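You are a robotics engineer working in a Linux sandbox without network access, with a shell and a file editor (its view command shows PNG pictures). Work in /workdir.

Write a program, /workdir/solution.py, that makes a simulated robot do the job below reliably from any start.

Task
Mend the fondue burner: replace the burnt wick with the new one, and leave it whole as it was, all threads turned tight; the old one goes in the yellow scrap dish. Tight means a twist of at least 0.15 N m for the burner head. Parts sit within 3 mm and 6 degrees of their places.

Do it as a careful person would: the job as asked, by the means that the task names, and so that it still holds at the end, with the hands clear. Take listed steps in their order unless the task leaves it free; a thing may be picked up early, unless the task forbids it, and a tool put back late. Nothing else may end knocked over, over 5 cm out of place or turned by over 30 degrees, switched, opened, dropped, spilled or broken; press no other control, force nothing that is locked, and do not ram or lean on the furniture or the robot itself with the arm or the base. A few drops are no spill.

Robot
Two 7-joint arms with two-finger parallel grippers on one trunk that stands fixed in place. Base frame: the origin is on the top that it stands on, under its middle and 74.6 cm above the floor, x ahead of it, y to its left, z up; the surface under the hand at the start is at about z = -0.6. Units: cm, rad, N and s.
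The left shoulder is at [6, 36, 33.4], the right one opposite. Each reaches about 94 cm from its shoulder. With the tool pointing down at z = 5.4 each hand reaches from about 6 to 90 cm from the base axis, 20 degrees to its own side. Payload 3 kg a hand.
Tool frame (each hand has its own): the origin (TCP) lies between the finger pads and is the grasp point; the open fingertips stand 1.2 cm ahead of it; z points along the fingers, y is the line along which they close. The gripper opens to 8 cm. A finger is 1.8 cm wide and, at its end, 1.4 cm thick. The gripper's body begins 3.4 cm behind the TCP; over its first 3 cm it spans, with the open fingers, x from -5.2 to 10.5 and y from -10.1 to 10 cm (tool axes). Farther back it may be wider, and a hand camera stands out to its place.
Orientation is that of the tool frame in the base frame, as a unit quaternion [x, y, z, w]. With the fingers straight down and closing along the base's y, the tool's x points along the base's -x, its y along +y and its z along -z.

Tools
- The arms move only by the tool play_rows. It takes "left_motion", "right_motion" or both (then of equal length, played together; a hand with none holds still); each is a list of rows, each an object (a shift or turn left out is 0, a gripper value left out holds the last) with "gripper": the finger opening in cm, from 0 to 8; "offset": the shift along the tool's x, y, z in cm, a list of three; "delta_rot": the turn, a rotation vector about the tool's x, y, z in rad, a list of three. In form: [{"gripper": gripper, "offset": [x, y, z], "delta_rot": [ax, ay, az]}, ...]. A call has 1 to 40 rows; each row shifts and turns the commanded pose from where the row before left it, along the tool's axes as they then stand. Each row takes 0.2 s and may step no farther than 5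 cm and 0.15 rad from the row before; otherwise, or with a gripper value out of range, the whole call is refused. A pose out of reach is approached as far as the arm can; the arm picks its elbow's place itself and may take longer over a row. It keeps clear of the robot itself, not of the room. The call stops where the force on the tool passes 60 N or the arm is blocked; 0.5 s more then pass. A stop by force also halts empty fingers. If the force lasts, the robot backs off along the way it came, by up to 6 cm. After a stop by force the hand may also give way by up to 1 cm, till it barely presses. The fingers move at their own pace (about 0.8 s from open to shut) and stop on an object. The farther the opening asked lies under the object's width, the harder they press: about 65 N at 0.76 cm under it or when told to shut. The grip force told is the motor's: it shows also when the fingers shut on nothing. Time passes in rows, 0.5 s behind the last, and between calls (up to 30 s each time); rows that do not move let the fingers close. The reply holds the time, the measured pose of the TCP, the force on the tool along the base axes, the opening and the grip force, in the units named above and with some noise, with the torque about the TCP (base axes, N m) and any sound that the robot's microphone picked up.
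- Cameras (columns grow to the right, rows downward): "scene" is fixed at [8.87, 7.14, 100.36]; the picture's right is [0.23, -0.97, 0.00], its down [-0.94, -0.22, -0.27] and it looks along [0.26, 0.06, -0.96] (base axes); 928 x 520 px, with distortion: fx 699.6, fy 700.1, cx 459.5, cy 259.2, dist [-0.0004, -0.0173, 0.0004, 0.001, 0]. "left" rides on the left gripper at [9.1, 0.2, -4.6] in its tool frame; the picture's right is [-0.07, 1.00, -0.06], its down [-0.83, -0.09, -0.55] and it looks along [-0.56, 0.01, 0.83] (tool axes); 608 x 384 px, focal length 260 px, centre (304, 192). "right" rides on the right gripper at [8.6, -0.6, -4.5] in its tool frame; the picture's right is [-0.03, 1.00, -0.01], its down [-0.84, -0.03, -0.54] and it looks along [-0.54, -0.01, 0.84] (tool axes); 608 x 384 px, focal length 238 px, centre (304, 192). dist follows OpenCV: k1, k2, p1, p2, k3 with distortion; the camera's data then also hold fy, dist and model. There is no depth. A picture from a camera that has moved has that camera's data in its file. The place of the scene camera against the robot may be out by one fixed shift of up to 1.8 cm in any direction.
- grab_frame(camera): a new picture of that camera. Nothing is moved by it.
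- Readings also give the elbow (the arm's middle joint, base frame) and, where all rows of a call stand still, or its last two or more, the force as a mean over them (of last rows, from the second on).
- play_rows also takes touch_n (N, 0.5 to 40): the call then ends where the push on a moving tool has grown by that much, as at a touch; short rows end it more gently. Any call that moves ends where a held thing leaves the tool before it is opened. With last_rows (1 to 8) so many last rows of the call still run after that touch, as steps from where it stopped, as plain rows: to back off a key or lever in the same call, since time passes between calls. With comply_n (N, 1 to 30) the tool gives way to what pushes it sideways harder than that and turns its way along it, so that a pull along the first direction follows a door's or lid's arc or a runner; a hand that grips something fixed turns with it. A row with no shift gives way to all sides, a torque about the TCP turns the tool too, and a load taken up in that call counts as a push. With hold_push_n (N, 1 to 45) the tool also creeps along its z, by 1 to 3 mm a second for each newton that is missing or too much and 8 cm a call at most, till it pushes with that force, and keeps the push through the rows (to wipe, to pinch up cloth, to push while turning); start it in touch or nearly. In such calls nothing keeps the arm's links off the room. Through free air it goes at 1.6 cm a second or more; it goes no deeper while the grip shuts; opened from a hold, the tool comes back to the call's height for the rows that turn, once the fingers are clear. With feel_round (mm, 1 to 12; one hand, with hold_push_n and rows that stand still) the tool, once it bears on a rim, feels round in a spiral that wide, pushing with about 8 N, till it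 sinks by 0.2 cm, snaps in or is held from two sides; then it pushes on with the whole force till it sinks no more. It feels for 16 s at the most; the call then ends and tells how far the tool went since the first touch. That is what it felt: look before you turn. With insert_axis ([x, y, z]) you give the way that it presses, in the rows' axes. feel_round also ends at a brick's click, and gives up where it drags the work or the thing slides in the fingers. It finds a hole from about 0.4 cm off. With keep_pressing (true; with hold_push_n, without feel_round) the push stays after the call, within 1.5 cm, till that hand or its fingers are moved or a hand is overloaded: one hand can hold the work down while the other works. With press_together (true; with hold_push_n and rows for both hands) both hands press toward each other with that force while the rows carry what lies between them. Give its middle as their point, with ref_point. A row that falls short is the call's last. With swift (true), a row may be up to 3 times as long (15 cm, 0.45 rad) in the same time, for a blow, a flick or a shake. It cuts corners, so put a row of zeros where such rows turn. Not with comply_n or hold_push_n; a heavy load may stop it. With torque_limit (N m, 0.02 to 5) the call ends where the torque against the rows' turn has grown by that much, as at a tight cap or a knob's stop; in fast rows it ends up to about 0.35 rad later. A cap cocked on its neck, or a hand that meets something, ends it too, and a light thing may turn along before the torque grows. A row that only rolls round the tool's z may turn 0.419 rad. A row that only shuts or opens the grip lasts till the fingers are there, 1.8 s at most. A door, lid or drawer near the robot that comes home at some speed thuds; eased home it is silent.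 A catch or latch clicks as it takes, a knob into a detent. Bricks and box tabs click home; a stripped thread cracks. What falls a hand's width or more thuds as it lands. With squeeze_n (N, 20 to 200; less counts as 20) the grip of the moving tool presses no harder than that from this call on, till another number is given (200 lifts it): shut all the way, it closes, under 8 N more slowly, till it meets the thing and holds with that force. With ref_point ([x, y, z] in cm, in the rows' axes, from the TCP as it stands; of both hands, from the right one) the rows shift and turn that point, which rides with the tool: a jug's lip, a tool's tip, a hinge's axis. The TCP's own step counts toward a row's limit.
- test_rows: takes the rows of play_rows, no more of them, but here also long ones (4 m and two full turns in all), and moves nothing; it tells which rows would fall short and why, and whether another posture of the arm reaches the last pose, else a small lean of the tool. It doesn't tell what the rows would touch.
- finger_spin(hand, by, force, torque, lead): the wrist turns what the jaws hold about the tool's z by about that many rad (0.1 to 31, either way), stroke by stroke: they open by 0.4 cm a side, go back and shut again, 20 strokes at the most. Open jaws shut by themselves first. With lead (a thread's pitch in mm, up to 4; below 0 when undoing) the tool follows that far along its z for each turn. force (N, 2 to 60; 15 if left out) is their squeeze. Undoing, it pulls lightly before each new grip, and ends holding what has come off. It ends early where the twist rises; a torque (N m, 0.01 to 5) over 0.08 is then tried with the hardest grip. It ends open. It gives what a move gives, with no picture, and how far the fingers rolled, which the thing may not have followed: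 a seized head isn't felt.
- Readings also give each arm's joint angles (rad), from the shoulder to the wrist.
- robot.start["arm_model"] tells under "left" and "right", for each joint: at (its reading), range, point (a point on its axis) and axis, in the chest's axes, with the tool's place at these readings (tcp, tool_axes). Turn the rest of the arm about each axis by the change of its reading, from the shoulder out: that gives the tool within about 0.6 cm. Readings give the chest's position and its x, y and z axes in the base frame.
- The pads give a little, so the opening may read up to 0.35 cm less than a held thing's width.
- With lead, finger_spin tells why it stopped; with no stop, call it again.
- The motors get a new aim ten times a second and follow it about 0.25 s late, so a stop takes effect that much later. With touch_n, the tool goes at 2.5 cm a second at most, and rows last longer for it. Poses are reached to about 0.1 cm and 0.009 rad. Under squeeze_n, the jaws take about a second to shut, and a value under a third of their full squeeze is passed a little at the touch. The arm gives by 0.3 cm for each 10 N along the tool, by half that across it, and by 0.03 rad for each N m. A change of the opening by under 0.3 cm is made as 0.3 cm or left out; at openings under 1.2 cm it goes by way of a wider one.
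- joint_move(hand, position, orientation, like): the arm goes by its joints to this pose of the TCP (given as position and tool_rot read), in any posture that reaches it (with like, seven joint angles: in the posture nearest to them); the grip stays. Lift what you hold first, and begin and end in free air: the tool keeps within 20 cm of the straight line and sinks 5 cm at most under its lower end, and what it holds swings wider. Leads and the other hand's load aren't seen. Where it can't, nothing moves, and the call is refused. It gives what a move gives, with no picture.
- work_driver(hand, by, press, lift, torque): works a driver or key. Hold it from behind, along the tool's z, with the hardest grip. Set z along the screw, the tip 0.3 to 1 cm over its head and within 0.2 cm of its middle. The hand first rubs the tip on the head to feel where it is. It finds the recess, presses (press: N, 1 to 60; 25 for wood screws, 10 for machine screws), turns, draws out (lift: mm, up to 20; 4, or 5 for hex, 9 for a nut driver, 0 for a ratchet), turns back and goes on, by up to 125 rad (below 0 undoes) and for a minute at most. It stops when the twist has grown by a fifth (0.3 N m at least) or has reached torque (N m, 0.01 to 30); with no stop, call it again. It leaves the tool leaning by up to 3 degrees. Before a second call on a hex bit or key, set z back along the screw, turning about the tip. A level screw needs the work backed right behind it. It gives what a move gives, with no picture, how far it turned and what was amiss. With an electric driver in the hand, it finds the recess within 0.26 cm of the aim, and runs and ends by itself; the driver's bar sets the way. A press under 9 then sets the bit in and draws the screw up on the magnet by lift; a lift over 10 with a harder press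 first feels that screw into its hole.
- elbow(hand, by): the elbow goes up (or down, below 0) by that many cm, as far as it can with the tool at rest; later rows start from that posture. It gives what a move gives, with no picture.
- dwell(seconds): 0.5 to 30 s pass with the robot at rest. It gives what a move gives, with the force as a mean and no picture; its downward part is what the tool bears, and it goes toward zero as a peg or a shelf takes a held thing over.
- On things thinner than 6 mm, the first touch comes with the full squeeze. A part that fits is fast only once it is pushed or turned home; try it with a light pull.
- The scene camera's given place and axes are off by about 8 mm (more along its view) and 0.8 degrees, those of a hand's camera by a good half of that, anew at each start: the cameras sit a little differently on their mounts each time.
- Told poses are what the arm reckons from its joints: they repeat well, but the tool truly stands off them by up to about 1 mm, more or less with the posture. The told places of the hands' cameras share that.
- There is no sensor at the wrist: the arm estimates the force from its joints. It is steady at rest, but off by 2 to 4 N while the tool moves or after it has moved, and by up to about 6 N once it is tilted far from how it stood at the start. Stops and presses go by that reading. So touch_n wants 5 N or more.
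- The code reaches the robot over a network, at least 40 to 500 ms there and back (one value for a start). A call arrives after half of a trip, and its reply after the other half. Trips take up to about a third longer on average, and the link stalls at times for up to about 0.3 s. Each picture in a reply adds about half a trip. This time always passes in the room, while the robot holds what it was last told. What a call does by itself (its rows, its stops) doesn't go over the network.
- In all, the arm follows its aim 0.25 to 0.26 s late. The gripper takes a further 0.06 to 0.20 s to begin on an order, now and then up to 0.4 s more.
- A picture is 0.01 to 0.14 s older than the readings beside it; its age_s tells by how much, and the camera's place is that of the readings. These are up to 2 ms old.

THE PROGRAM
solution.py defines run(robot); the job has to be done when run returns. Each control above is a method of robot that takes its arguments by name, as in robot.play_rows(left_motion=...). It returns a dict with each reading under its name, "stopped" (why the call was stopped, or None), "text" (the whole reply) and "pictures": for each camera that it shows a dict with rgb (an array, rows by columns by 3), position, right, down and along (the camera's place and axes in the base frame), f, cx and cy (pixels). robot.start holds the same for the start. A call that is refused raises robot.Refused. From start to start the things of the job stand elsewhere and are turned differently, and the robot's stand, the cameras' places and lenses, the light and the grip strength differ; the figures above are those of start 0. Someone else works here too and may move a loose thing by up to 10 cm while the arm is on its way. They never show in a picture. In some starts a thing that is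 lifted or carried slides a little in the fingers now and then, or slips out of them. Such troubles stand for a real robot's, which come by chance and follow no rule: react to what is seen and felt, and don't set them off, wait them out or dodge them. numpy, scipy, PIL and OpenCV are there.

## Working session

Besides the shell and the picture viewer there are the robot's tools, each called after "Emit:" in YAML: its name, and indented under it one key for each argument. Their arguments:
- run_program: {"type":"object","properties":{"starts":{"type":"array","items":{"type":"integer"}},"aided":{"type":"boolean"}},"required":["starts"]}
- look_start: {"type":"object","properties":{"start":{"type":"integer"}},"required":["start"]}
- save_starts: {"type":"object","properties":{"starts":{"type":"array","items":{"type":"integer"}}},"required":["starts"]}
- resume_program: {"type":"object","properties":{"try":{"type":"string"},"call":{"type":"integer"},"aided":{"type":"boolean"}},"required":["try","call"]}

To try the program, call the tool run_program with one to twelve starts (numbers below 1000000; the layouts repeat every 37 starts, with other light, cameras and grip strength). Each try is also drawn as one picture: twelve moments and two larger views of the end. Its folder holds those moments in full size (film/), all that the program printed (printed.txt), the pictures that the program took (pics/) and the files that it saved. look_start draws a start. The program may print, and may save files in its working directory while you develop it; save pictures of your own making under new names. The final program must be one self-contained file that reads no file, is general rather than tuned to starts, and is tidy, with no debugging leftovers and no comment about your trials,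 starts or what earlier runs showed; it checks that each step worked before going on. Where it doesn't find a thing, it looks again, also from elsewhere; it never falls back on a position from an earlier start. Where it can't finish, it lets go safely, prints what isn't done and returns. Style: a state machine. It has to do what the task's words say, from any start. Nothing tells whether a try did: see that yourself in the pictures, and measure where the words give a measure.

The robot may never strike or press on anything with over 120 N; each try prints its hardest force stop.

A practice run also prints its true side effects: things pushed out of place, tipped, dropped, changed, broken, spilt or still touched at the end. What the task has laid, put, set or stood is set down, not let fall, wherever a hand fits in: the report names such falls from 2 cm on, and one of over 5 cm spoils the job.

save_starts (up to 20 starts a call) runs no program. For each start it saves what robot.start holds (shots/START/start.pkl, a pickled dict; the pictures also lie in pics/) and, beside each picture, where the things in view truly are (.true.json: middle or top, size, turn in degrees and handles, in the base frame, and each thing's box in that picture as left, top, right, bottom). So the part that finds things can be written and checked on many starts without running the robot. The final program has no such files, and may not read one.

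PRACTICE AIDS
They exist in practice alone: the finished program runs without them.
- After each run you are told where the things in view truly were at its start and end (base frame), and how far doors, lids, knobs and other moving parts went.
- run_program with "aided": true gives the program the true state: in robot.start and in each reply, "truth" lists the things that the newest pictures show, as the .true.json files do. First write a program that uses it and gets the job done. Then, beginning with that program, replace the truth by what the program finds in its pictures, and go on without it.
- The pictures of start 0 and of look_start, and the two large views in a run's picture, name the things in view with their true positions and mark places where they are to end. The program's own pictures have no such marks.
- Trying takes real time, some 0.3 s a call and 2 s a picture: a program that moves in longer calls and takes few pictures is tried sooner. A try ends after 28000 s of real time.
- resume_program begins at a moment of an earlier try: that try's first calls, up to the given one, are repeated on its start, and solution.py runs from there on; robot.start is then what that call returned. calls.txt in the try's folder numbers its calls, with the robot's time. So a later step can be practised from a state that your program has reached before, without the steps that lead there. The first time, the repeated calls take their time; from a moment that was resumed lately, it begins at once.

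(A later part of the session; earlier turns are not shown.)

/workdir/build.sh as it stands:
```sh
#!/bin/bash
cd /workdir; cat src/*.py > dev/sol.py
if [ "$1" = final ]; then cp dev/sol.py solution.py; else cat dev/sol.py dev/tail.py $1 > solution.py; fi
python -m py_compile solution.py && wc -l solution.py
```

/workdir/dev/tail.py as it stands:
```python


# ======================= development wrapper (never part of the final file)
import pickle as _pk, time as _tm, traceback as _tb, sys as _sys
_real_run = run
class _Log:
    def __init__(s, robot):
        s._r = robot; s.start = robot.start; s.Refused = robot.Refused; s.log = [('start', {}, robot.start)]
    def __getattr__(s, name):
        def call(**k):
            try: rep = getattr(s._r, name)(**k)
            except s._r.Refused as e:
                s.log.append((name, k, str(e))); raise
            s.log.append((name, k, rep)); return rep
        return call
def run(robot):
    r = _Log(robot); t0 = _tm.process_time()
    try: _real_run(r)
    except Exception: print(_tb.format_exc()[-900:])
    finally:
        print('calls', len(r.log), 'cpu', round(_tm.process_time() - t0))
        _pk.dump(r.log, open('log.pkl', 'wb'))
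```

Emit:
resume_program:
  try: "017_start17"
  call: 277

```text
start 17: the program ran to its end; ended at 439 s after 421 calls; force stops 0; side effects: none; picture: runs/019_start17/film.png
truly, at the start (base frame, cm): new wick middle [11.7, 23.9, 1.0], turned -154.0 degrees; snuffer middle [31.0, 9.1, 7.6], turned -82.0 degrees; pot support middle [32.2, 9.3, 10.0], turned -82.0 degrees; burner head middle [31.0, 9.1, 5.1], turned -82.0 degrees; yellow scrap dish top [29.2, 27.0, 1.1], turned -172.0 degrees; fondue burner leaflet middle [57.9, 17.5, 12.8], turned -79.0 degrees; burner stand middle [31.0, 9.1, 5.6], turned -82.0 degrees; green work board middle [31.0, 9.1, 0.1], turned -82.0 degrees; scrap dish middle [29.2, 27.0, 1.7], turned 8.0 degrees
truly, at the end (base frame, cm): new wick middle [11.7, 23.9, 1.0], turned -154.0 degrees; snuffer middle [36.7, -3.0, 2.1], turned -151.0 degrees; pot support middle [31.3, -13.1, 1.3], turned -90.0 degrees; burner head middle [23.4, -1.9, 2.6], turned 5.0 degrees; burnt wick middle [29.2, 27.1, 2.5], turned -90.0 degrees; yellow scrap dish top [29.2, 27.0, 1.1], turned -172.0 degrees; burner stand middle [31.0, 9.3, 5.6], turned -82.0 degrees; green work board middle [31.0, 9.1, 0.1], turned -82.0 degrees; scrap dish middle [29.2, 27.0, 1.7], turned 8.0 degrees; fondue burner leaflet middle [57.9, 17.5, 12.8], turned -79.0 degrees
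0 45 [ 0.382 -0.37  -0.325  2.159 -0.122  1.339 -0.695]
   -0.45 [105, 120]
0.55 38 [ 0.075 -0.658 -0.48   2.337 -0.29   1.41  -0.52 ]
   -0.45 [105, 120]
0.55 50 [ 0.161 -0.248 -0.639  2.009 -0.152  1.339 -0.679]
   -0.45 [105, 120]
1.1 38 [-0.255 -0.745 -0.627  2.325 -0.412  1.466 -0.4  ]
   -0.45 [105, 120]
```

```bash
cd /workdir && ./build.sh && wc -l src/* && cat src/a_geometry.py src/b_things.py
```

```text
1506 solution.py
  257 src/a_geometry.py
   68 src/b_things.py
  181 src/c_sight.py
  234 src/d_workplace.py
  164 src/e_arm.py
  401 src/f_handling.py
  179 src/g_machine.py
 1484 total
"""Mend the fondue burner: take it apart, scrap the burnt wick, fit the new one and build it up again.

Lengths are in cm, angles in rad, forces in N. A pose is a 4 x 4 matrix in the base frame.
The file runs from the bottom up: shapes, sight, the arms, the workplace, handling, and the state machine.
"""
from collections import Counter, namedtuple
from enum import Enum, IntEnum
from itertools import product

import cv2
import numpy as np
from scipy import ndimage
from scipy.spatial.transform import Rotation

UP = np.array([0.0, 0.0, 1.0])
THIRD = 2 * np.pi / 3


class Mishap(Exception):
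    """A step did not work out and has to be tried again."""


# ---------------------------------------------------------------- poses

def pose(position=(0, 0, 0), axes=np.eye(3)):
    matrix = np.eye(4)
    matrix[:3, :3], matrix[:3, 3] = axes, position
    return matrix


def turn(rotvec):
    return cv2.Rodrigues(np.asarray(rotvec, float))[0]


def rotvec_of(axes):
    return Rotation.from_matrix(axes).as_rotvec()


def inverse(matrix):
    return np.linalg.inv(matrix)


def apply(matrix, points):
    return np.asarray(points, float) @ matrix[:3, :3].T + matrix[:3, 3]


def shifted(matrix, by):
    return pose(by) @ matrix


def at_height(matrix, z):
    return shifted(matrix, (z - matrix[2, 3]) * UP)


def backed_off(tool, distance):
    return tool @ pose(-distance * UP)


def heading(angle):
    return np.array([np.cos(angle), np.sin(angle), 0.0])


def bearing(vector):
    return np.arctan2(vector[1], vector[0])


def wrap(angle, period=2 * np.pi):
    return (angle + period / 2) % period - period / 2


def tilt_of(matrix):
    return np.arccos(np.clip(matrix[2, 2], -1, 1))


def swing(start, end):
    """The shortest turn, as a rotation vector, that takes one unit vector to another."""
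    axis = np.cross(start, end)
    sine = np.linalg.norm(axis)
    axis = axis / sine if sine > 1e-9 else np.array([1.0, 0.0, 0.0])
    return axis * np.arctan2(sine, start @ end)


def apart(first, second):
    """The distance and the angle between two poses."""
    between = inverse(first) @ second
    return np.linalg.norm(between[:3, 3]), np.linalg.norm(rotvec_of(between[:3, :3]))


def flat_distance(first, second):
    return np.linalg.norm(np.asarray(first)[..., :2] - np.asarray(second)[..., :2], axis=-1)


def flat_grid(half_x, half_y, step):
    """Points of the plane z = 0 round the origin."""
    xs, ys = (step * np.arange(-int(half / step), int(half / step) + 1) for half in (half_x, half_y))
    return np.array([(x, y, 0.0) for x in xs for y in ys])


# ---------------------------------------------------------------- shapes

Colour = IntEnum("Colour", "GREEN RED YELLOW COPPER CREAM BLACK STEEL BROWN", start=0)
Shows = IntEnum("Shows", "NO_EDGES OUTLINE CREASES", start=0)  # which edges of a solid can be told in a picture


def slab(origin, rays, low, high):
    """Where rays enter and leave the space between two parallel planes."""
    rays = np.where(np.abs(rays) < 1e-9, 1e-9, rays)
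    first, second = (low - origin) / rays, (high - origin) / rays
    return np.minimum(first, second), np.maximum(first, second)


def outside_by(beyond):
    """A signed distance, from how far points lie beyond each pair of faces."""
    return np.linalg.norm(np.maximum(beyond, 0), axis=1) + np.minimum(beyond.max(1), 0)


class Tube(namedtuple("Tube", "colour radius low high bore at shows", defaults=(0.0, np.zeros(3), Shows.CREASES))):
    """An upright cylinder, hollow if it has a bore."""

    def raised(self, by):
        return self._replace(low=self.low + by, high=self.high + by)

    def ring(self, radius, z):
        angles = np.linspace(0, 2 * np.pi, 16 if radius < 1 else 40 if radius < 3.5 else 90, endpoint=False)
        radial = np.stack([np.cos(angles), np.sin(angles), 0 * angles], 1)
        return self.at + radius * radial + z * UP, np.stack([-radial[:, 1], radial[:, 0], 0 * angles], 1)

    def edges(self, eye):
        """Points and tangents of the rims and of the two flanks as seen from the eye."""
        pieces = [self.ring(r, z) for r in (self.radius, self.bore) if r for z in (self.low, self.high)]
        distance = flat_distance(eye, self.at)
        if distance > self.radius:
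            count = 14 if self.high - self.low > 1.9 else 5
            heights = np.linspace(self.low, self.high, count + 2)[1:-1, None] * UP
            for side in (-1, 1):
                radial = heading(bearing(eye - self.at) + side * np.arccos(self.radius / distance))
                pieces.append((self.at + self.radius * radial + heights, np.tile(UP, (count, 1))))
        return pieces

    def surface(self):
        heights = np.linspace(self.low, self.high, int(self.high - self.low) + 2)
        radii = np.arange(self.radius, self.bore, -1.0)[1:]
        return np.vstack([self.ring(self.radius, z)[0][::2] for z in heights]
                         + [self.ring(r, self.high)[0][::3] for r in radii])

    def hit(self, origin, rays, shrink):
        """How far along each ray the tube begins; inf where it is missed."""
        offset = (origin - self.at)[:2]
        a = np.maximum(rays[:, 0] ** 2 + rays[:, 1] ** 2, 1e-12)
        b = rays[:, :2] @ offset

        def within(radius):
            root = np.sqrt(np.maximum(b * b - a * (offset @ offset - radius ** 2), 0))
            return (-b - root) / a, (-b + root) / a

        near, far = slab(origin[2], rays[:, 2], self.low + shrink, self.high - shrink)
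        wall_in, wall_out = within(self.radius - shrink)
        near, far = np.maximum(near, wall_in), np.minimum(far, wall_out)
        if self.bore:
            bore_in, bore_out = within(self.bore + shrink)
            near = np.where((bore_in <= near) & (near < bore_out), bore_out, near)
        return np.where((near < far) & (near > 0), near, np.inf)

    def distance(self, points):
        radial, z = flat_distance(points, self.at), points[:, 2]
        wall = np.maximum(radial - self.radius, self.bore - radial) if self.bore else radial - self.radius
        return outside_by(np.stack([wall, np.maximum(self.low - z, z - self.high)], 1))


class Bar(namedtuple("Bar", "colour low high frame shows", defaults=(np.eye(4), Shows.CREASES))):
    """A box between two corners, in a frame of its own."""

    def raised(self, by):
        return self._replace(frame=shifted(self.frame, by * UP))

    def at_shares(self, shares):
        return apply(self.frame, self.low + shares * np.subtract(self.high, self.low))

    def edges(self, eye=None):
        pieces = []
        for axis in range(3):
            along = np.linspace(0.12, 0.88, 12 if self.high[axis] - self.low[axis] > 2.8 else 4)
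            shares = np.roll(list(product(along, (0, 1), (0, 1))), axis, axis=1)
            pieces.append((self.at_shares(shares), np.tile(self.frame[:3, axis], (len(shares), 1))))
        return pieces

    def surface(self):
        counts = (np.subtract(self.high, self.low) / 1.2).astype(int) + 2
        return self.at_shares(np.array(list(product(*(np.linspace(0, 1, count) for count in counts)))))

    def hit(self, origin, rays, shrink):
        axes = self.frame[:3, :3]
        near, far = slab((origin - self.frame[:3, 3]) @ axes, rays @ axes,
                         np.add(self.low, shrink), np.subtract(self.high, shrink))
        near, far = near.max(1), far.min(1)
        return np.where((near < far) & (near > 0), near, np.inf)

    def distance(self, points):
        local = (points - self.frame[:3, 3]) @ self.frame[:3, :3]
        return outside_by(np.maximum(self.low - local, local - self.high))


class Shape:
    """Solids that belong together. A thing's origin is the middle of its underside."""

    def __init__(self, *solids):
        self.solids = solids
        self.points = np.vstack([solid.surface() for solid in solids])
        self.height = self.points[:, 2].max()
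        self.radius = np.linalg.norm(self.points[:, :2], axis=1).max()


class Body(namedtuple("Body", "shape pose scale", defaults=(1.0,))):
    """A shape at a place."""

    @property
    def matrix(self):
        return self.pose * [self.scale, self.scale, self.scale, 1]

    @property
    def position(self):
        return self.pose[:3, 3]

    @property
    def middle(self):
        return apply(self.matrix, self.shape.height / 2 * UP)

    @property
    def points(self):
        return apply(self.matrix, self.shape.points)

    def moved(self, motion):
        return self._replace(pose=motion @ self.pose)

    def resting_at(self, spot):
        """The same body with its middle over the spot and its lowest point level with it."""
        return self.moved(pose(spot - np.array([*self.middle[:2], self.points[:, 2].min()])))

    def gap_to(self, points):
        local = apply(inverse(self.matrix), points)
        return self.scale * min(solid.distance(local).min(initial=np.inf) for solid in self.shape.solids)


def cast(bodies, origin, rays, shrink=0.0):
    """For each ray: how far along it the first body lies, that body's number and its colour there (or -1)."""
    depth = np.full(len(rays), np.inf)
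    owner, colour = np.full(len(rays), -1), np.full(len(rays), -1)
    for number, body in enumerate(bodies):
        into = inverse(body.matrix)
        local_origin, local_rays = apply(into, origin), rays @ into[:3, :3].T
        for solid in body.shape.solids:
            reach = solid.hit(local_origin, local_rays, shrink)
            nearer = reach < depth
            depth[nearer], owner[nearer], colour[nearer] = reach[nearer], number, solid.colour
    return depth, owner, colour


# ---------------------------------------------------------------- the things of the job
# These are proportions; the true size is measured at each start.

def all_round(count):
    return [pose(axes=turn(2 * np.pi * k / count * UP)) for k in range(count)]


POSTS = [apply(frame, (6.85, 0, 0)) for frame in all_round(3)]
PLATE = Tube(Colour.RED, 8.05, 0, 0.95)
THREAD_LENGTH = 0.53
THREAD_PITCH = 0.3
DISH_FLOOR = 0.4
BOARD_THICKNESS = 1.15
BOARD_RIM = 1.0
FINGERTIP = 1.2

# grip: where the TCP holds it; width and opening: of the jaws, shut on it and round it; seat: its height in the
# burner; period: the turn after which it looks the same (0 if round); two_way: either end may be up.
Kind = namedtuple("Kind", "shape period seat grip width opening squeeze two_way", defaults=(None,) * 5 + (False,))

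STAND, SUPPORT, SNUFFER, HEAD = "burner stand", "pot support", "snuffer", "burner head"
OLD_WICK, NEW_WICK, DISH = "burnt wick", "new wick", "scrap dish"


def wick(colour):
    return Kind(Shape(Tube(colour, 1.51, 0, 1, shows=Shows.OUTLINE), Tube(colour, 1.7, 0.24, 2.73, shows=Shows.OUTLINE),
                      Tube(colour, 1.58, 2, 2.9)),
                period=0, seat=1.91, grip=(0, 0, 2.95), width=3.33, opening=4.8, squeeze=20, two_way=True)


KINDS = {
    STAND: Kind(Shape(PLATE, Tube(Colour.RED, 2.04, 0.95, 2.45, shows=Shows.NO_EDGES), Tube(Colour.STEEL, 2.04, 2.45, 3.47, 1.8),
                      *(Tube(Colour.BLACK, 0.56, 0.95, 8.49, at=post) for post in POSTS),
                      *(Tube(Colour.STEEL, 0.38, 8.49, 9.53, at=post, shows=Shows.NO_EDGES) for post in POSTS)), period=THIRD),
    SUPPORT: Kind(Shape(Tube(Colour.BLACK, 5.5, 0, 1.13, 4.755), Tube(Colour.BLACK, 1.2, 0, 1.13),
                        *(Tube(Colour.BLACK, 0.9, 0, 1.13, 0.5, post) for post in POSTS),
                        *(Bar(Colour.BLACK, (0.8, -0.45, 0.05), (6, 0.45, 1.08), frame) for frame in all_round(3))),
                  period=THIRD, seat=8.49, grip=(2.6, 0, 1.35), width=0.93, opening=2.6, squeeze=200),
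    SNUFFER: Kind(Shape(Tube(Colour.STEEL, 1.68, 0, 1.06, 1.45), Tube(Colour.STEEL, 1.62, 1, 1.25),
                        Tube(Colour.BROWN, 0.69, 1.25, 2.64, shows=Shows.OUTLINE)),
                  period=0, seat=5.43, grip=(0, 0, 2.78), width=1.31, opening=3.2, squeeze=30),
    HEAD: Kind(Shape(Tube(Colour.COPPER, 2.485, 0, 2.735, 2.1), Tube(Colour.COPPER, 2.3, 2.6, 2.955),
                     Tube(Colour.COPPER, 1.29, 2.8, 3.49), Tube(Colour.COPPER, 1.05, 3.4, 3.7, 1.01)),
               period=0, seat=2.48, grip=(0, 0, 4.22), width=2.52, opening=3.8, squeeze=200),
    OLD_WICK: wick(Colour.BLACK),
    NEW_WICK: wick(Colour.CREAM),
    DISH: Kind(Shape(Bar(Colour.YELLOW, (-4.3, -4.3, 0), (4.3, 4.3, DISH_FLOOR), shows=Shows.NO_EDGES),
                     *(Bar(Colour.YELLOW, (4.3, -4.2, 0), (4.7, 4.2, 2.1), frame, Shows.OUTLINE)
                       for frame in all_round(4))),
               period=np.pi / 2),
}

TRUNK = Shape(Tube(Colour.BLACK, 7, 0, 20, 6))
PALM = Shape(Bar(Colour.STEEL, (-2.1, -10.1, -10), (2.1, 10.1, -3.4)),
             Bar(Colour.STEEL, (-3.3, -10.5, -11), (3.3, 10.5, -6.4)),
             Bar(Colour.STEEL, (-5.2, -3, -11), (10.5, 3, -3.4)),
             Bar(Colour.STEEL, (6.5, -5, -11), (12, 5, -3.4)),
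             Tube(Colour.STEEL, 6, -30, -9))


def fingers(width):
    inner = width / 2
    return Shape(*(Bar(colour, low, high, frame) for frame in all_round(2) for colour, low, high in (
        (Colour.BLACK, (-0.85, inner, -0.6), (0.85, inner + 0.96, FINGERTIP)),
        (Colour.STEEL, (-0.9, inner + 0.96, -0.6), (0.9, inner + 1.4, FINGERTIP)),
        (Colour.STEEL, (-1, inner + 0.2, -3.4), (1, inner + 2.6, -0.6)))))
```

```bash
cd /workdir && cat src/c_sight.py src/d_workplace.py
```

```text
# ---------------------------------------------------------------- sight

BOARD_RGB = np.array([0.40, 0.48, 0.385], np.float32)

# The stages of a fit: how far edges are looked for, and how closely they have to agree (both in pixels).
FROM_AFAR = ((16, 7), (12, 4), (8, 2.5), (5, 1.5), (4, 1.0), (4, 0.8))
FROM_NEAR = FROM_AFAR[2:]

Match = namedtuple("Match", "body camera_error score")


class Camera(namedtuple("Camera", "pose focal centre")):
    @property
    def eye(self):
        return self.pose[:3, 3]

    def corrected(self, error):
        """The error is a shift and a turn in the camera's axes and a share of the focal length."""
        return Camera(self.pose @ pose(error[:3], turn(error[3:6])), self.focal * (1 + error[6]), self.centre)

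    def project(self, points):
        local = (points - self.eye) @ self.pose[:3, :3]
        return local[..., :2] / np.maximum(local[..., 2:], 0.01) * self.focal + self.centre

    def rays(self, pixels):
        return np.c_[(pixels - self.centre) / self.focal, np.ones(len(pixels))] @ self.pose[:3, :3].T


class View:
    """A picture with its camera, the fingers that are in it, and a mask for each colour."""

    def __init__(self, picture, camera_error=np.zeros(7), hand=()):
        focal, centre = np.array([picture["f"], picture.get("fy", picture["f"])]), (picture["cx"], picture["cy"])
        axes = np.stack([picture["right"], picture["down"], picture["along"]], 1)
        self.camera = Camera(pose(picture["position"], axes), focal, np.subtract(centre, 0.5)).corrected(camera_error)
        self.hand = list(hand)
        self.rgb = np.asarray(picture["rgb"], np.float32) / 255
        if "dist" in picture:
            lens = np.array([[focal[0], 0, centre[0]], [0, focal[1], centre[1]], [0, 0, 1]])
            self.rgb = cv2.undistort(self.rgb, lens, np.asarray(picture["dist"], float))
        self.tones = np.log(self.rgb + 0.24)
        self.masks = colour_masks(self.rgb)

    def balance(self, board_points):
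        """Take the light's cast and brightness out of the masks, by the look of the green board."""
        pixels = self.camera.project(board_points)
        columns, rows = np.round(pixels[self.contains(pixels)]).astype(int).T
        samples = self.rgb[rows, columns]
        for _ in range(2):
            green = self.masks[Colour.GREEN, rows, columns]
            if green.sum() > 15:
                self.masks = colour_masks(self.rgb * BOARD_RGB / np.median(samples[green], axis=0))

    def contains(self, pixels, border=1):
        return ((pixels >= border) & (pixels < np.array(self.rgb.shape[1::-1]) - 1 - border)).all(-1)

    def shows(self, colours, pixels):
        inside = self.contains(pixels)
        index = np.where(inside[..., None], pixels + 0.5, 0).astype(int)
        return self.masks[colours, index[..., 1], index[..., 0]] & inside

    def sample(self, pixels):
        pixels = pixels.astype(np.float32)
        return cv2.remap(self.tones, pixels[..., 0], pixels[..., 1], cv2.INTER_CUBIC, borderMode=cv2.BORDER_REPLICATE)


def colour_masks(rgb):
    hue, saturation, value = cv2.split(cv2.cvtColor(cv2.GaussianBlur(rgb, (0, 0), 0.8), cv2.COLOR_RGB2HSV))
    green = (hue > 62) & (hue < 190) & (saturation * value > 0.035)
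    return np.array([
        green,
        ((hue < 12) | (hue > 330)) & (saturation > 0.4),
        (hue > 28) & (hue < 60) & (saturation > 0.45),
        (hue > 8) & (hue < 55) & (saturation > 0.45),
        (saturation < 0.3) & (value > 0.5) & ~(green & (saturation > 0.1) & (hue > 85)),
        (value < 0.36) & (saturation * value < 0.12) & ~green,
        (saturation < 0.25) & ~green,
        (hue < 45) & (saturation > 0.22) & (saturation < 0.75)])


def likeness(view, body, others, offsets=np.zeros((1, 3))):
    """For each shift of the body: how far, from 0 to 1, the picture shows its colours on it and not round it."""
    corners = view.camera.project(body.points)
    low, high = np.maximum(corners.min(0), -30), np.minimum(corners.max(0), np.add(view.rgb.shape[1::-1], 30))
    if view.contains(corners).mean() < 0.4:
        return np.zeros(len(offsets))
    pitch = (high - low).max() / (16 + 2.5 * body.shape.radius)
    grid = np.stack(np.meshgrid(*(np.arange(a - 3 * pitch, b + 3 * pitch, pitch) for a, b in zip(low, high))), -1)
    _, owner, colour = (layer.reshape(grid.shape[:2]) for layer in cast(
        [body, *others, *view.hand], view.camera.eye, view.camera.rays(grid.reshape(-1, 2))))
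    on = (owner == 0) & view.contains(grid)
    gap, nearest = ndimage.distance_transform_edt(~on, return_indices=True)
    around = (owner < 0) & (gap <= 3) & view.contains(grid)
    if on.sum() < 20:
        return np.zeros(len(offsets))
    colour = colour[tuple(nearest)]
    moves = (view.camera.project(body.middle + offsets) - view.camera.project(body.middle))[:, None]
    spill = view.shows(colour[around], grid[around] + moves).sum(1) / max(around.sum(), 30)
    return view.shows(colour[on], grid[on] + moves).mean(1) * (1 - spill) ** 2


def outline(view, camera, body, others):
    """The body's edges that should show in a picture: their points, pixels, normals and the colours on both sides."""
    eye = apply(inverse(body.matrix), camera.eye)
    points, tangents, shows = map(np.concatenate, zip(*(
        (points, tangents, [solid.shows] * len(points))
        for solid in body.shape.solids if solid.shows for points, tangents in solid.edges(eye))))
    points, ahead = apply(body.matrix, points), apply(body.matrix, points + 0.01 * tangents)
    bodies = [body, *others, *view.hand]
    seen = (cast(bodies, camera.eye, points - camera.eye, 0.02)[0] > 1) & view.contains(camera.project(points), 4)
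    points, pixels = points[seen], camera.project(points[seen])
    normals = (camera.project(ahead[seen]) - pixels)[:, ::-1] * (-1, 1)
    normals /= np.linalg.norm(normals, axis=1, keepdims=True) + 1e-12
    beside = np.vstack([pixels + step * normals for step in (-4, -1, 1, 4)])
    _, owner, colour = (layer.reshape(4, -1) for layer in cast(bodies, camera.eye, camera.rays(beside)))
    crease = (shows[seen] == Shows.CREASES) & (colour[0] == colour[3]) & (colour[1] != Colour.BLACK)
    keep = ((colour[1] != colour[2]) | crease) & (owner <= len(others)).all(0)
    return points[keep], pixels[keep], normals[keep], colour[1:3, keep]


def edges_across(view, pixels, normals, colours, reach):
    """Edges on lines across the outline: their offsets in pixels, and how much each looks like the edge sought."""
    steps = np.arange(-reach - 1, reach + 1.1, 0.5)
    lines = pixels[:, None] + steps[:, None] * normals[:, None]
    tangents = (normals[:, ::-1] * (1, -1))[:, None]
    profiles = sum(view.sample(lines + along * tangents) for along in (-1.5, 0, 1.5)) / 3
    slope = 2 * np.linalg.norm(ndimage.gaussian_filter1d(profiles, 1.4, axis=1, order=1), axis=2)
    before, here, after = slope[:, :-2], slope[:, 1:-1], slope[:, 2:]
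    peak = (here > before) & (here >= after)
    offsets = steps[1:-1] + peak * 0.25 * (before - after) / np.minimum(before - 2 * here + after, -1e-9)
    strength = peak * here ** 2 / (here ** 2 + 0.05 ** 2) * np.sqrt(here / (here.max(1, keepdims=True) + 1e-6))
    border = (colours[0] != colours[1])[:, None]
    for colour, side in zip(colours[:, :, None], (-2.5, 2.5)):
        inner, outer = (view.shows(colour, lines[:, 1:-1] + step * normals[:, None]) for step in (side, -side))
        strength *= np.where(border & (colour >= 0) & ~inner, np.where(outer, 0.1, 0.4), 1)
    return offsets, strength


def spreads(shift, spin, size=0.0, camera=(0.0,) * 7):
    """How far a fit may change a body's place, turn and size, and the camera's error. 0 holds a value fixed."""
    return np.array([*shift, *spin, size, *camera])


def fit(views, body, others, spread, stages=FROM_AFAR, frame=None):
    """Move a body till its edges lie on those in the pictures. Shift and turn are reckoned in the given frame."""
    frame = pose(body.position) if frame is None else frame
    free = np.flatnonzero(spread)
    prior = np.diag(spread[free] ** -2.0)

    def changed(values):
        motion = frame @ pose(values[:3], turn(values[3:6])) @ inverse(frame)
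        return body.moved(motion)._replace(scale=body.scale * (1 + values[6]))

    def measure(view, values, reach):
        now = changed(values)
        points, pixels, normals, colours = outline(view, view.camera.corrected(values[7:]), now, others)
        if len(points) < 12:
            return None
        local = apply(inverse(now.matrix), points)
        nudged = [view.camera.corrected(trial[7:]).project(apply(changed(trial).matrix, local))
                  for trial in values + 1e-5 * np.eye(len(values))[free]]
        return (((nudged - pixels) * normals).sum(2).T / 1e-5, *edges_across(view, pixels, normals, colours, reach))

    change = np.zeros(len(spread))
    for reach, blur in stages:
        measured = [measure(view, change, reach) for view in views]
        if any(each is None for each in measured):
            return Match(body, np.zeros(7), 0.0)
        slopes, offsets, strength = map(np.vstack, zip(*measured))
        step = np.zeros(len(free))
        for _ in range(8):
            pull = strength * np.exp(-0.5 * ((offsets - (slopes @ step)[:, None]) / blur) ** 2)
            support = pull.sum(1)
            weighted = slopes.T / (support + 0.2) / (2 * blur) ** 2
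            step = np.linalg.solve(weighted * support @ slopes + prior,
                                   weighted @ (pull * offsets).sum(1) - prior @ change[free])
        change[free] += step
    per_view = np.split(support > 0.2, np.cumsum([len(each[0]) for each in measured])[:-1])
    return Match(changed(change), change[7:], min(found.mean() for found in per_view))


# ---------------------------------------------------------------- the workplace

MAP_STEP = 0.5
MAP = np.stack(np.meshgrid(np.arange(-10, 95, MAP_STEP), np.arange(-75, 75, MAP_STEP), [0.0]), -1)[:, :, 0]
TILE = 5.0
LEAST_LEAFLET_GAP = 1.5

LIKE_ENOUGH = 0.3
FITS_WELL = 0.55
BEYOND_DOUBT = 1.35


def ring_mean(layer, inner, outer):
    """For each cell of a map: the mean of the cells between two distances from it."""
    steps = np.arange(-outer, outer + 0.01, MAP_STEP)
    distance = np.hypot(*np.meshgrid(steps, steps))
    ring = (distance >= inner) & (distance <= outer)
    return cv2.filter2D(layer.astype(np.float32), -1, ring / ring.sum())


def ways_to_rest(kind, tumbled):
    """The turns in which a thing may be found: upright, or after a fall also lying or upside down."""
    if kind.period:
        return [turn(yaw * UP) for yaw in np.arange(0, kind.period, 0.175)]
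    ways = [np.eye(3)]
    if tumbled:
        ways += [turn(np.pi / 2 * heading(yaw)) for yaw in np.arange(0, np.pi if kind.two_way else 2 * np.pi, np.pi / 6)]
        ways += [] if kind.two_way else [turn([np.pi, 0, 0])]
    return ways


class Workplace:
    """What is known of the board and of the things on it, all of it from pictures and touch."""

    def __init__(self):
        self.things = {}
        self.mounted = [OLD_WICK, HEAD, SNUFFER, SUPPORT]
        self.board = None  # the pose of the middle of its top; x points at the leaflet
        self.board_half = None
        self.leaflet_gap = LEAST_LEAFLET_GAP

    def body(self, name):
        """A thing where it was last seen. The stand comes with all that is mounted on it."""
        if name == STAND:
            on_it = [solid.raised(KINDS[part].seat) for part in self.mounted for solid in KINDS[part].shape.solids]
            return self.things[STAND]._replace(shape=Shape(*KINDS[STAND].shape.solids, *on_it))
        return self.seated(name) if name in self.mounted else self.things[name]

    def seated(self, name):
        stand = self.things[STAND]
        return Body(KINDS[name].shape, shifted(stand.pose, KINDS[name].seat * stand.scale * UP), stand.scale)

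    def all_but(self, name):
        return [self.body(other) for other in self.things if other != name]

    def unmount(self, name):
        if name in self.mounted:
            self.things[name] = self.seated(name)
            self.mounted.remove(name)

    def mount(self, name):
        if name not in self.mounted:
            del self.things[name]
            self.mounted.append(name)

    def board_points(self, margin=1.5, step=1.0):
        return apply(self.board, flat_grid(*(self.board_half - margin), step))

    def on_board(self, points):
        return (np.abs(apply(inverse(self.board), points)[..., :2]) < self.board_half).all(-1)

    def level(self, points):
        """The height of the board, or beside it of the table, under each point."""
        return self.board[2, 3] - BOARD_THICKNESS * ~self.on_board(points)

    def ground(self, point, name=None):
        """Where a thing would come to rest under a point."""
        rise = 0.0
        if name not in (STAND, DISH):
            for other, radius, height in ((STAND, PLATE.radius, PLATE.high), (DISH, 4.5, DISH_FLOOR)):
                if other in self.things and flat_distance(point, self.things[other].position) < radius:
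                    rise = height
        return np.array([point[0], point[1], self.level(point) + rise])

    def leaflet(self, board=None, step=2.5):
        """The nearest that the leaflet's face can stand: it leans back from its foot behind the board."""
        y, z = np.meshgrid(np.arange(-20, 46, step), np.arange(0, 28, step))
        face = np.stack([self.board_half[0] + self.leaflet_gap + 0.3 * z, y, z], -1)
        return apply(self.board if board is None else board, face)

    def before_leaflet(self, point):
        return apply(inverse(self.board), point)[0] < self.board_half[0] + self.leaflet_gap + 1.5

    def obstacles(self, but):
        bodies = [self.things[name]._replace(shape=KINDS[name].shape) for name in self.things if name != but]
        bodies += [self.seated(name) for name in self.mounted if name != but]
        return np.vstack([body.points for body in bodies] + [self.leaflet().reshape(-1, 3), TRUNK.points])

    def free_spots(self, name):
        """Places on the board where a part can wait, and how awkward each is."""
        radius = KINDS[name].shape.radius
        spots = self.board_points(margin=radius + 2)
        cost = flat_distance(spots, self.things[STAND].position)
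        cost += 4 * np.maximum(apply(inverse(self.board), spots)[:, 0] - 4, 0)
        cost += 2 * np.maximum(TRUNK.radius + 15 - flat_distance(spots, np.zeros(3)), 0)
        for other, body in self.things.items():
            if other != name:
                gap = flat_distance(spots, body.position) - body.shape.radius - radius
                cost += np.where(gap < 1, np.inf, 5 * np.maximum(max(radius, 4.5 if other == STAND else 3) - gap, 0))
                cost += 1.5 * np.maximum(12 - gap, 0) * (other in (DISH, NEW_WICK))
        return spots[np.isfinite(cost)], cost[np.isfinite(cost)]

    def on_burner(self, name):
        return flat_distance(self.body(name).position, self.things[STAND].position) < 1

    def in_dish(self, name):
        inside = apply(inverse(self.things[DISH].matrix), self.things[name].middle)
        return np.abs(inside[:2]).max() < 3.2 and inside[2] < 2.7

    def find_burner(self, view):
        """Look for a red plate with green all round it, and for the board from there."""
        ground = MAP + PLATE.high * UP
        pixels = view.camera.project(ground)
        red, green = view.shows(Colour.RED, pixels), view.shows(Colour.GREEN, pixels)
        score = (ring_mean(red, 0, 7.5) - ring_mean(red, 9.5, 12)) * ring_mean(green, 9.5, 12)
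        if score.max() < 0.2:
            return False
        middle = ground.reshape(-1, 3)[score.argmax()]
        self.things[STAND] = Body(KINDS[STAND].shape, pose(middle))
        view.balance(middle + flat_grid(11, 11, 1))
        self.measure_board([view])
        return True

    def measure_board(self, views):
        """Find the board by the straight borders of the green round the stand, and the leaflet's side of it."""
        middle = self.things[STAND].position
        ground = MAP + middle[2] * UP
        green = np.any([view.shows(Colour.GREEN, view.camera.project(ground)) for view in views], axis=0)
        under_stand = flat_distance(ground, middle) < 10
        patches, _ = ndimage.label(ndimage.binary_opening(green | under_stand, iterations=3))
        cells = ground[ndimage.binary_fill_holes(patches == patches[under_stand].max())] - middle
        marks = np.arange(-60, 60, 0.1)

        def profile(angle):
            return ndimage.gaussian_filter1d(np.histogram(cells @ heading(angle), marks)[0].astype(float), 5)

        across = max(np.arange(0, np.pi, 0.01), key=lambda angle: np.sum(np.diff(profile(angle)) ** 2))
        ends = np.array([marks[np.flatnonzero(counts > 0.3 * counts.max())[[0, -1]]]
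                         for counts in (profile(across), profile(across + np.pi / 2))])
        board = pose(middle, turn(across * UP)) @ pose((*ends.mean(1), 0))
        self.board_half = (ends[:, 1] - ends[:, 0]) / 2 + BOARD_RIM
        self.board = max((board @ frame for frame in all_round(2)),
                         key=lambda each: sum(self.leaflet_likeness(view, each) for view in views))

    def leaflet_likeness(self, view, board):
        """How much reddish print amid paper shows where the leaflet would be if the board lay this way round."""
        pixels = view.camera.project(self.leaflet(board, step=0.7))
        paper = view.shows(Colour.CREAM, pixels)
        ink = view.shows(Colour.RED, pixels) | view.shows(Colour.COPPER, pixels)
        return np.mean(ndimage.binary_closing(paper, iterations=7) & ink)

    def measure_leaflet(self, views):
        """See how far behind the board the first paper shows."""
        gaps = np.arange(LEAST_LEAFLET_GAP, 7, 0.25)
        strip = apply(self.board, [[(self.board_half[0] + gap + 0.5, y, -BOARD_THICKNESS) for y in range(-15, 40)]
                                   for gap in gaps])
        votes = np.sum([view.shows(Colour.CREAM, view.camera.project(strip)) for view in views], axis=0)
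        self.leaflet_gap = gaps[np.argmax(np.sum(votes > 1, axis=1) >= 4)]

    def sightings(self, name, view, round_about, reach, tumbled=True):
        """The places within reach of a point where the picture looks most like the thing, the best first."""
        kind, others = KINDS[name], self.all_but(name)
        shape = self.body(name).shape if name == STAND else kind.shape
        scale = 1.0 if name == DISH else self.things[STAND].scale
        colours = np.unique([solid.colour for solid in kind.shape.solids])[:, None]
        spots = [(self.ground(tile, name), False) for tile in round_about + flat_grid(reach, reach, TILE)]
        spots += [(self.seated(name).position + rise * UP, True) for rise in (0, 1.2) if kind.seat and tumbled]
        offsets, found = flat_grid(TILE / 2, TILE / 2, 0.5), []
        for spot, on_seat in spots:
            if view.shows(colours, view.camera.project(spot + offsets + UP)).mean() < 0.02:
                continue
            near = [body for body in others if flat_distance(body.position, spot) < 20]
            for axes in ways_to_rest(kind, tumbled):
                body = Body(shape, pose(axes=axes), scale).resting_at(spot)
                scores = likeness(view, body, near, offsets)
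                body = body.moved(pose(offsets[scores.argmax()]))
                if scores.max() > 0.7 * LIKE_ENOUGH and (on_seat or self.has_room(name, body)):
                    found.append((likeness(view, body, near)[0] * (1 if self.on_board(spot) else 0.8), body))
        return [body for score, body in sorted(found, key=lambda each: -each[0]) if score > 0.7 * LIKE_ENOUGH]

    def has_room(self, name, body):
        clear_of_stand = KINDS[name].period or self.body(STAND).gap_to(body.middle[None]) > 0.8
        return clear_of_stand and self.before_leaflet(body.middle)

    def match(self, name, views, body):
        """Fit a resting thing to the pictures. Gives its merit, 0 if it isn't there, and the fitted body."""
        others, yaw = self.all_but(name), 0.2 if KINDS[name].period else 0
        lift = 0.03 if name == STAND else 0.3 if len(views) == 1 else 1.0
        upright = tilt_of(body.pose) < 0.6
        level = body._replace(pose=pose(body.position, turn(swing(body.pose[:3, 2], UP)) @ body.pose[:3, :3]))
        best = fit(views, level if upright else body, others,
                   spreads((1, 1, lift), (0, 0, yaw if upright else 0.3), size=0.04 * (name == DISH)))
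        if name not in (STAND, DISH):
            start = best.body if tilt_of(body.pose) < 0.1 else body
            tipped = fit(views, start, others, spreads((1, 1, lift), (0.25, 0.25, yaw)),
                         frame=pose(start.middle, start.pose[:3, :3]))
            if tipped.score > best.score + 0.04 and apart(tipped.body.pose, best.body.pose)[1] > 0.06:
                best = tipped
        alike = max(likeness(view, best.body, others)[0] for view in views)
        merit = best.score + alike / 2 + 0.15 * (tilt_of(best.body.pose) < 0.6)
        return merit * (best.score > FITS_WELL and alike > LIKE_ENOUGH), best.body

    def confirm(self, name, views):
        """Refine a thing's place, if it is still about where it was."""
        merit, body = self.match(name, views, self.body(name))
        if merit:
            self.things[name] = body
        return merit > 0

    def spot(self, name, view, reach=15):
        """Find a thing in a hand's picture: where it was, else on its seat, else anywhere within reach."""
        last = self.body(name)
        matches = [self.match(name, [view], last)]
        if matches[0][0] < BEYOND_DOUBT:
            guesses = self.sightings(name, view, last.middle, reach)
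            guesses = guesses[:6] + [guess for guess in guesses[6:] if tilt_of(guess.pose) < 0.1][:2]
            guesses += [self.seated(name)] if KINDS[name].seat else []
            matches += [self.match(name, [view], guess) for guess in guesses]
        merit, body = max(matches, key=lambda each: each[0])
        if merit:
            self.things[name] = body
        return merit > 0
```

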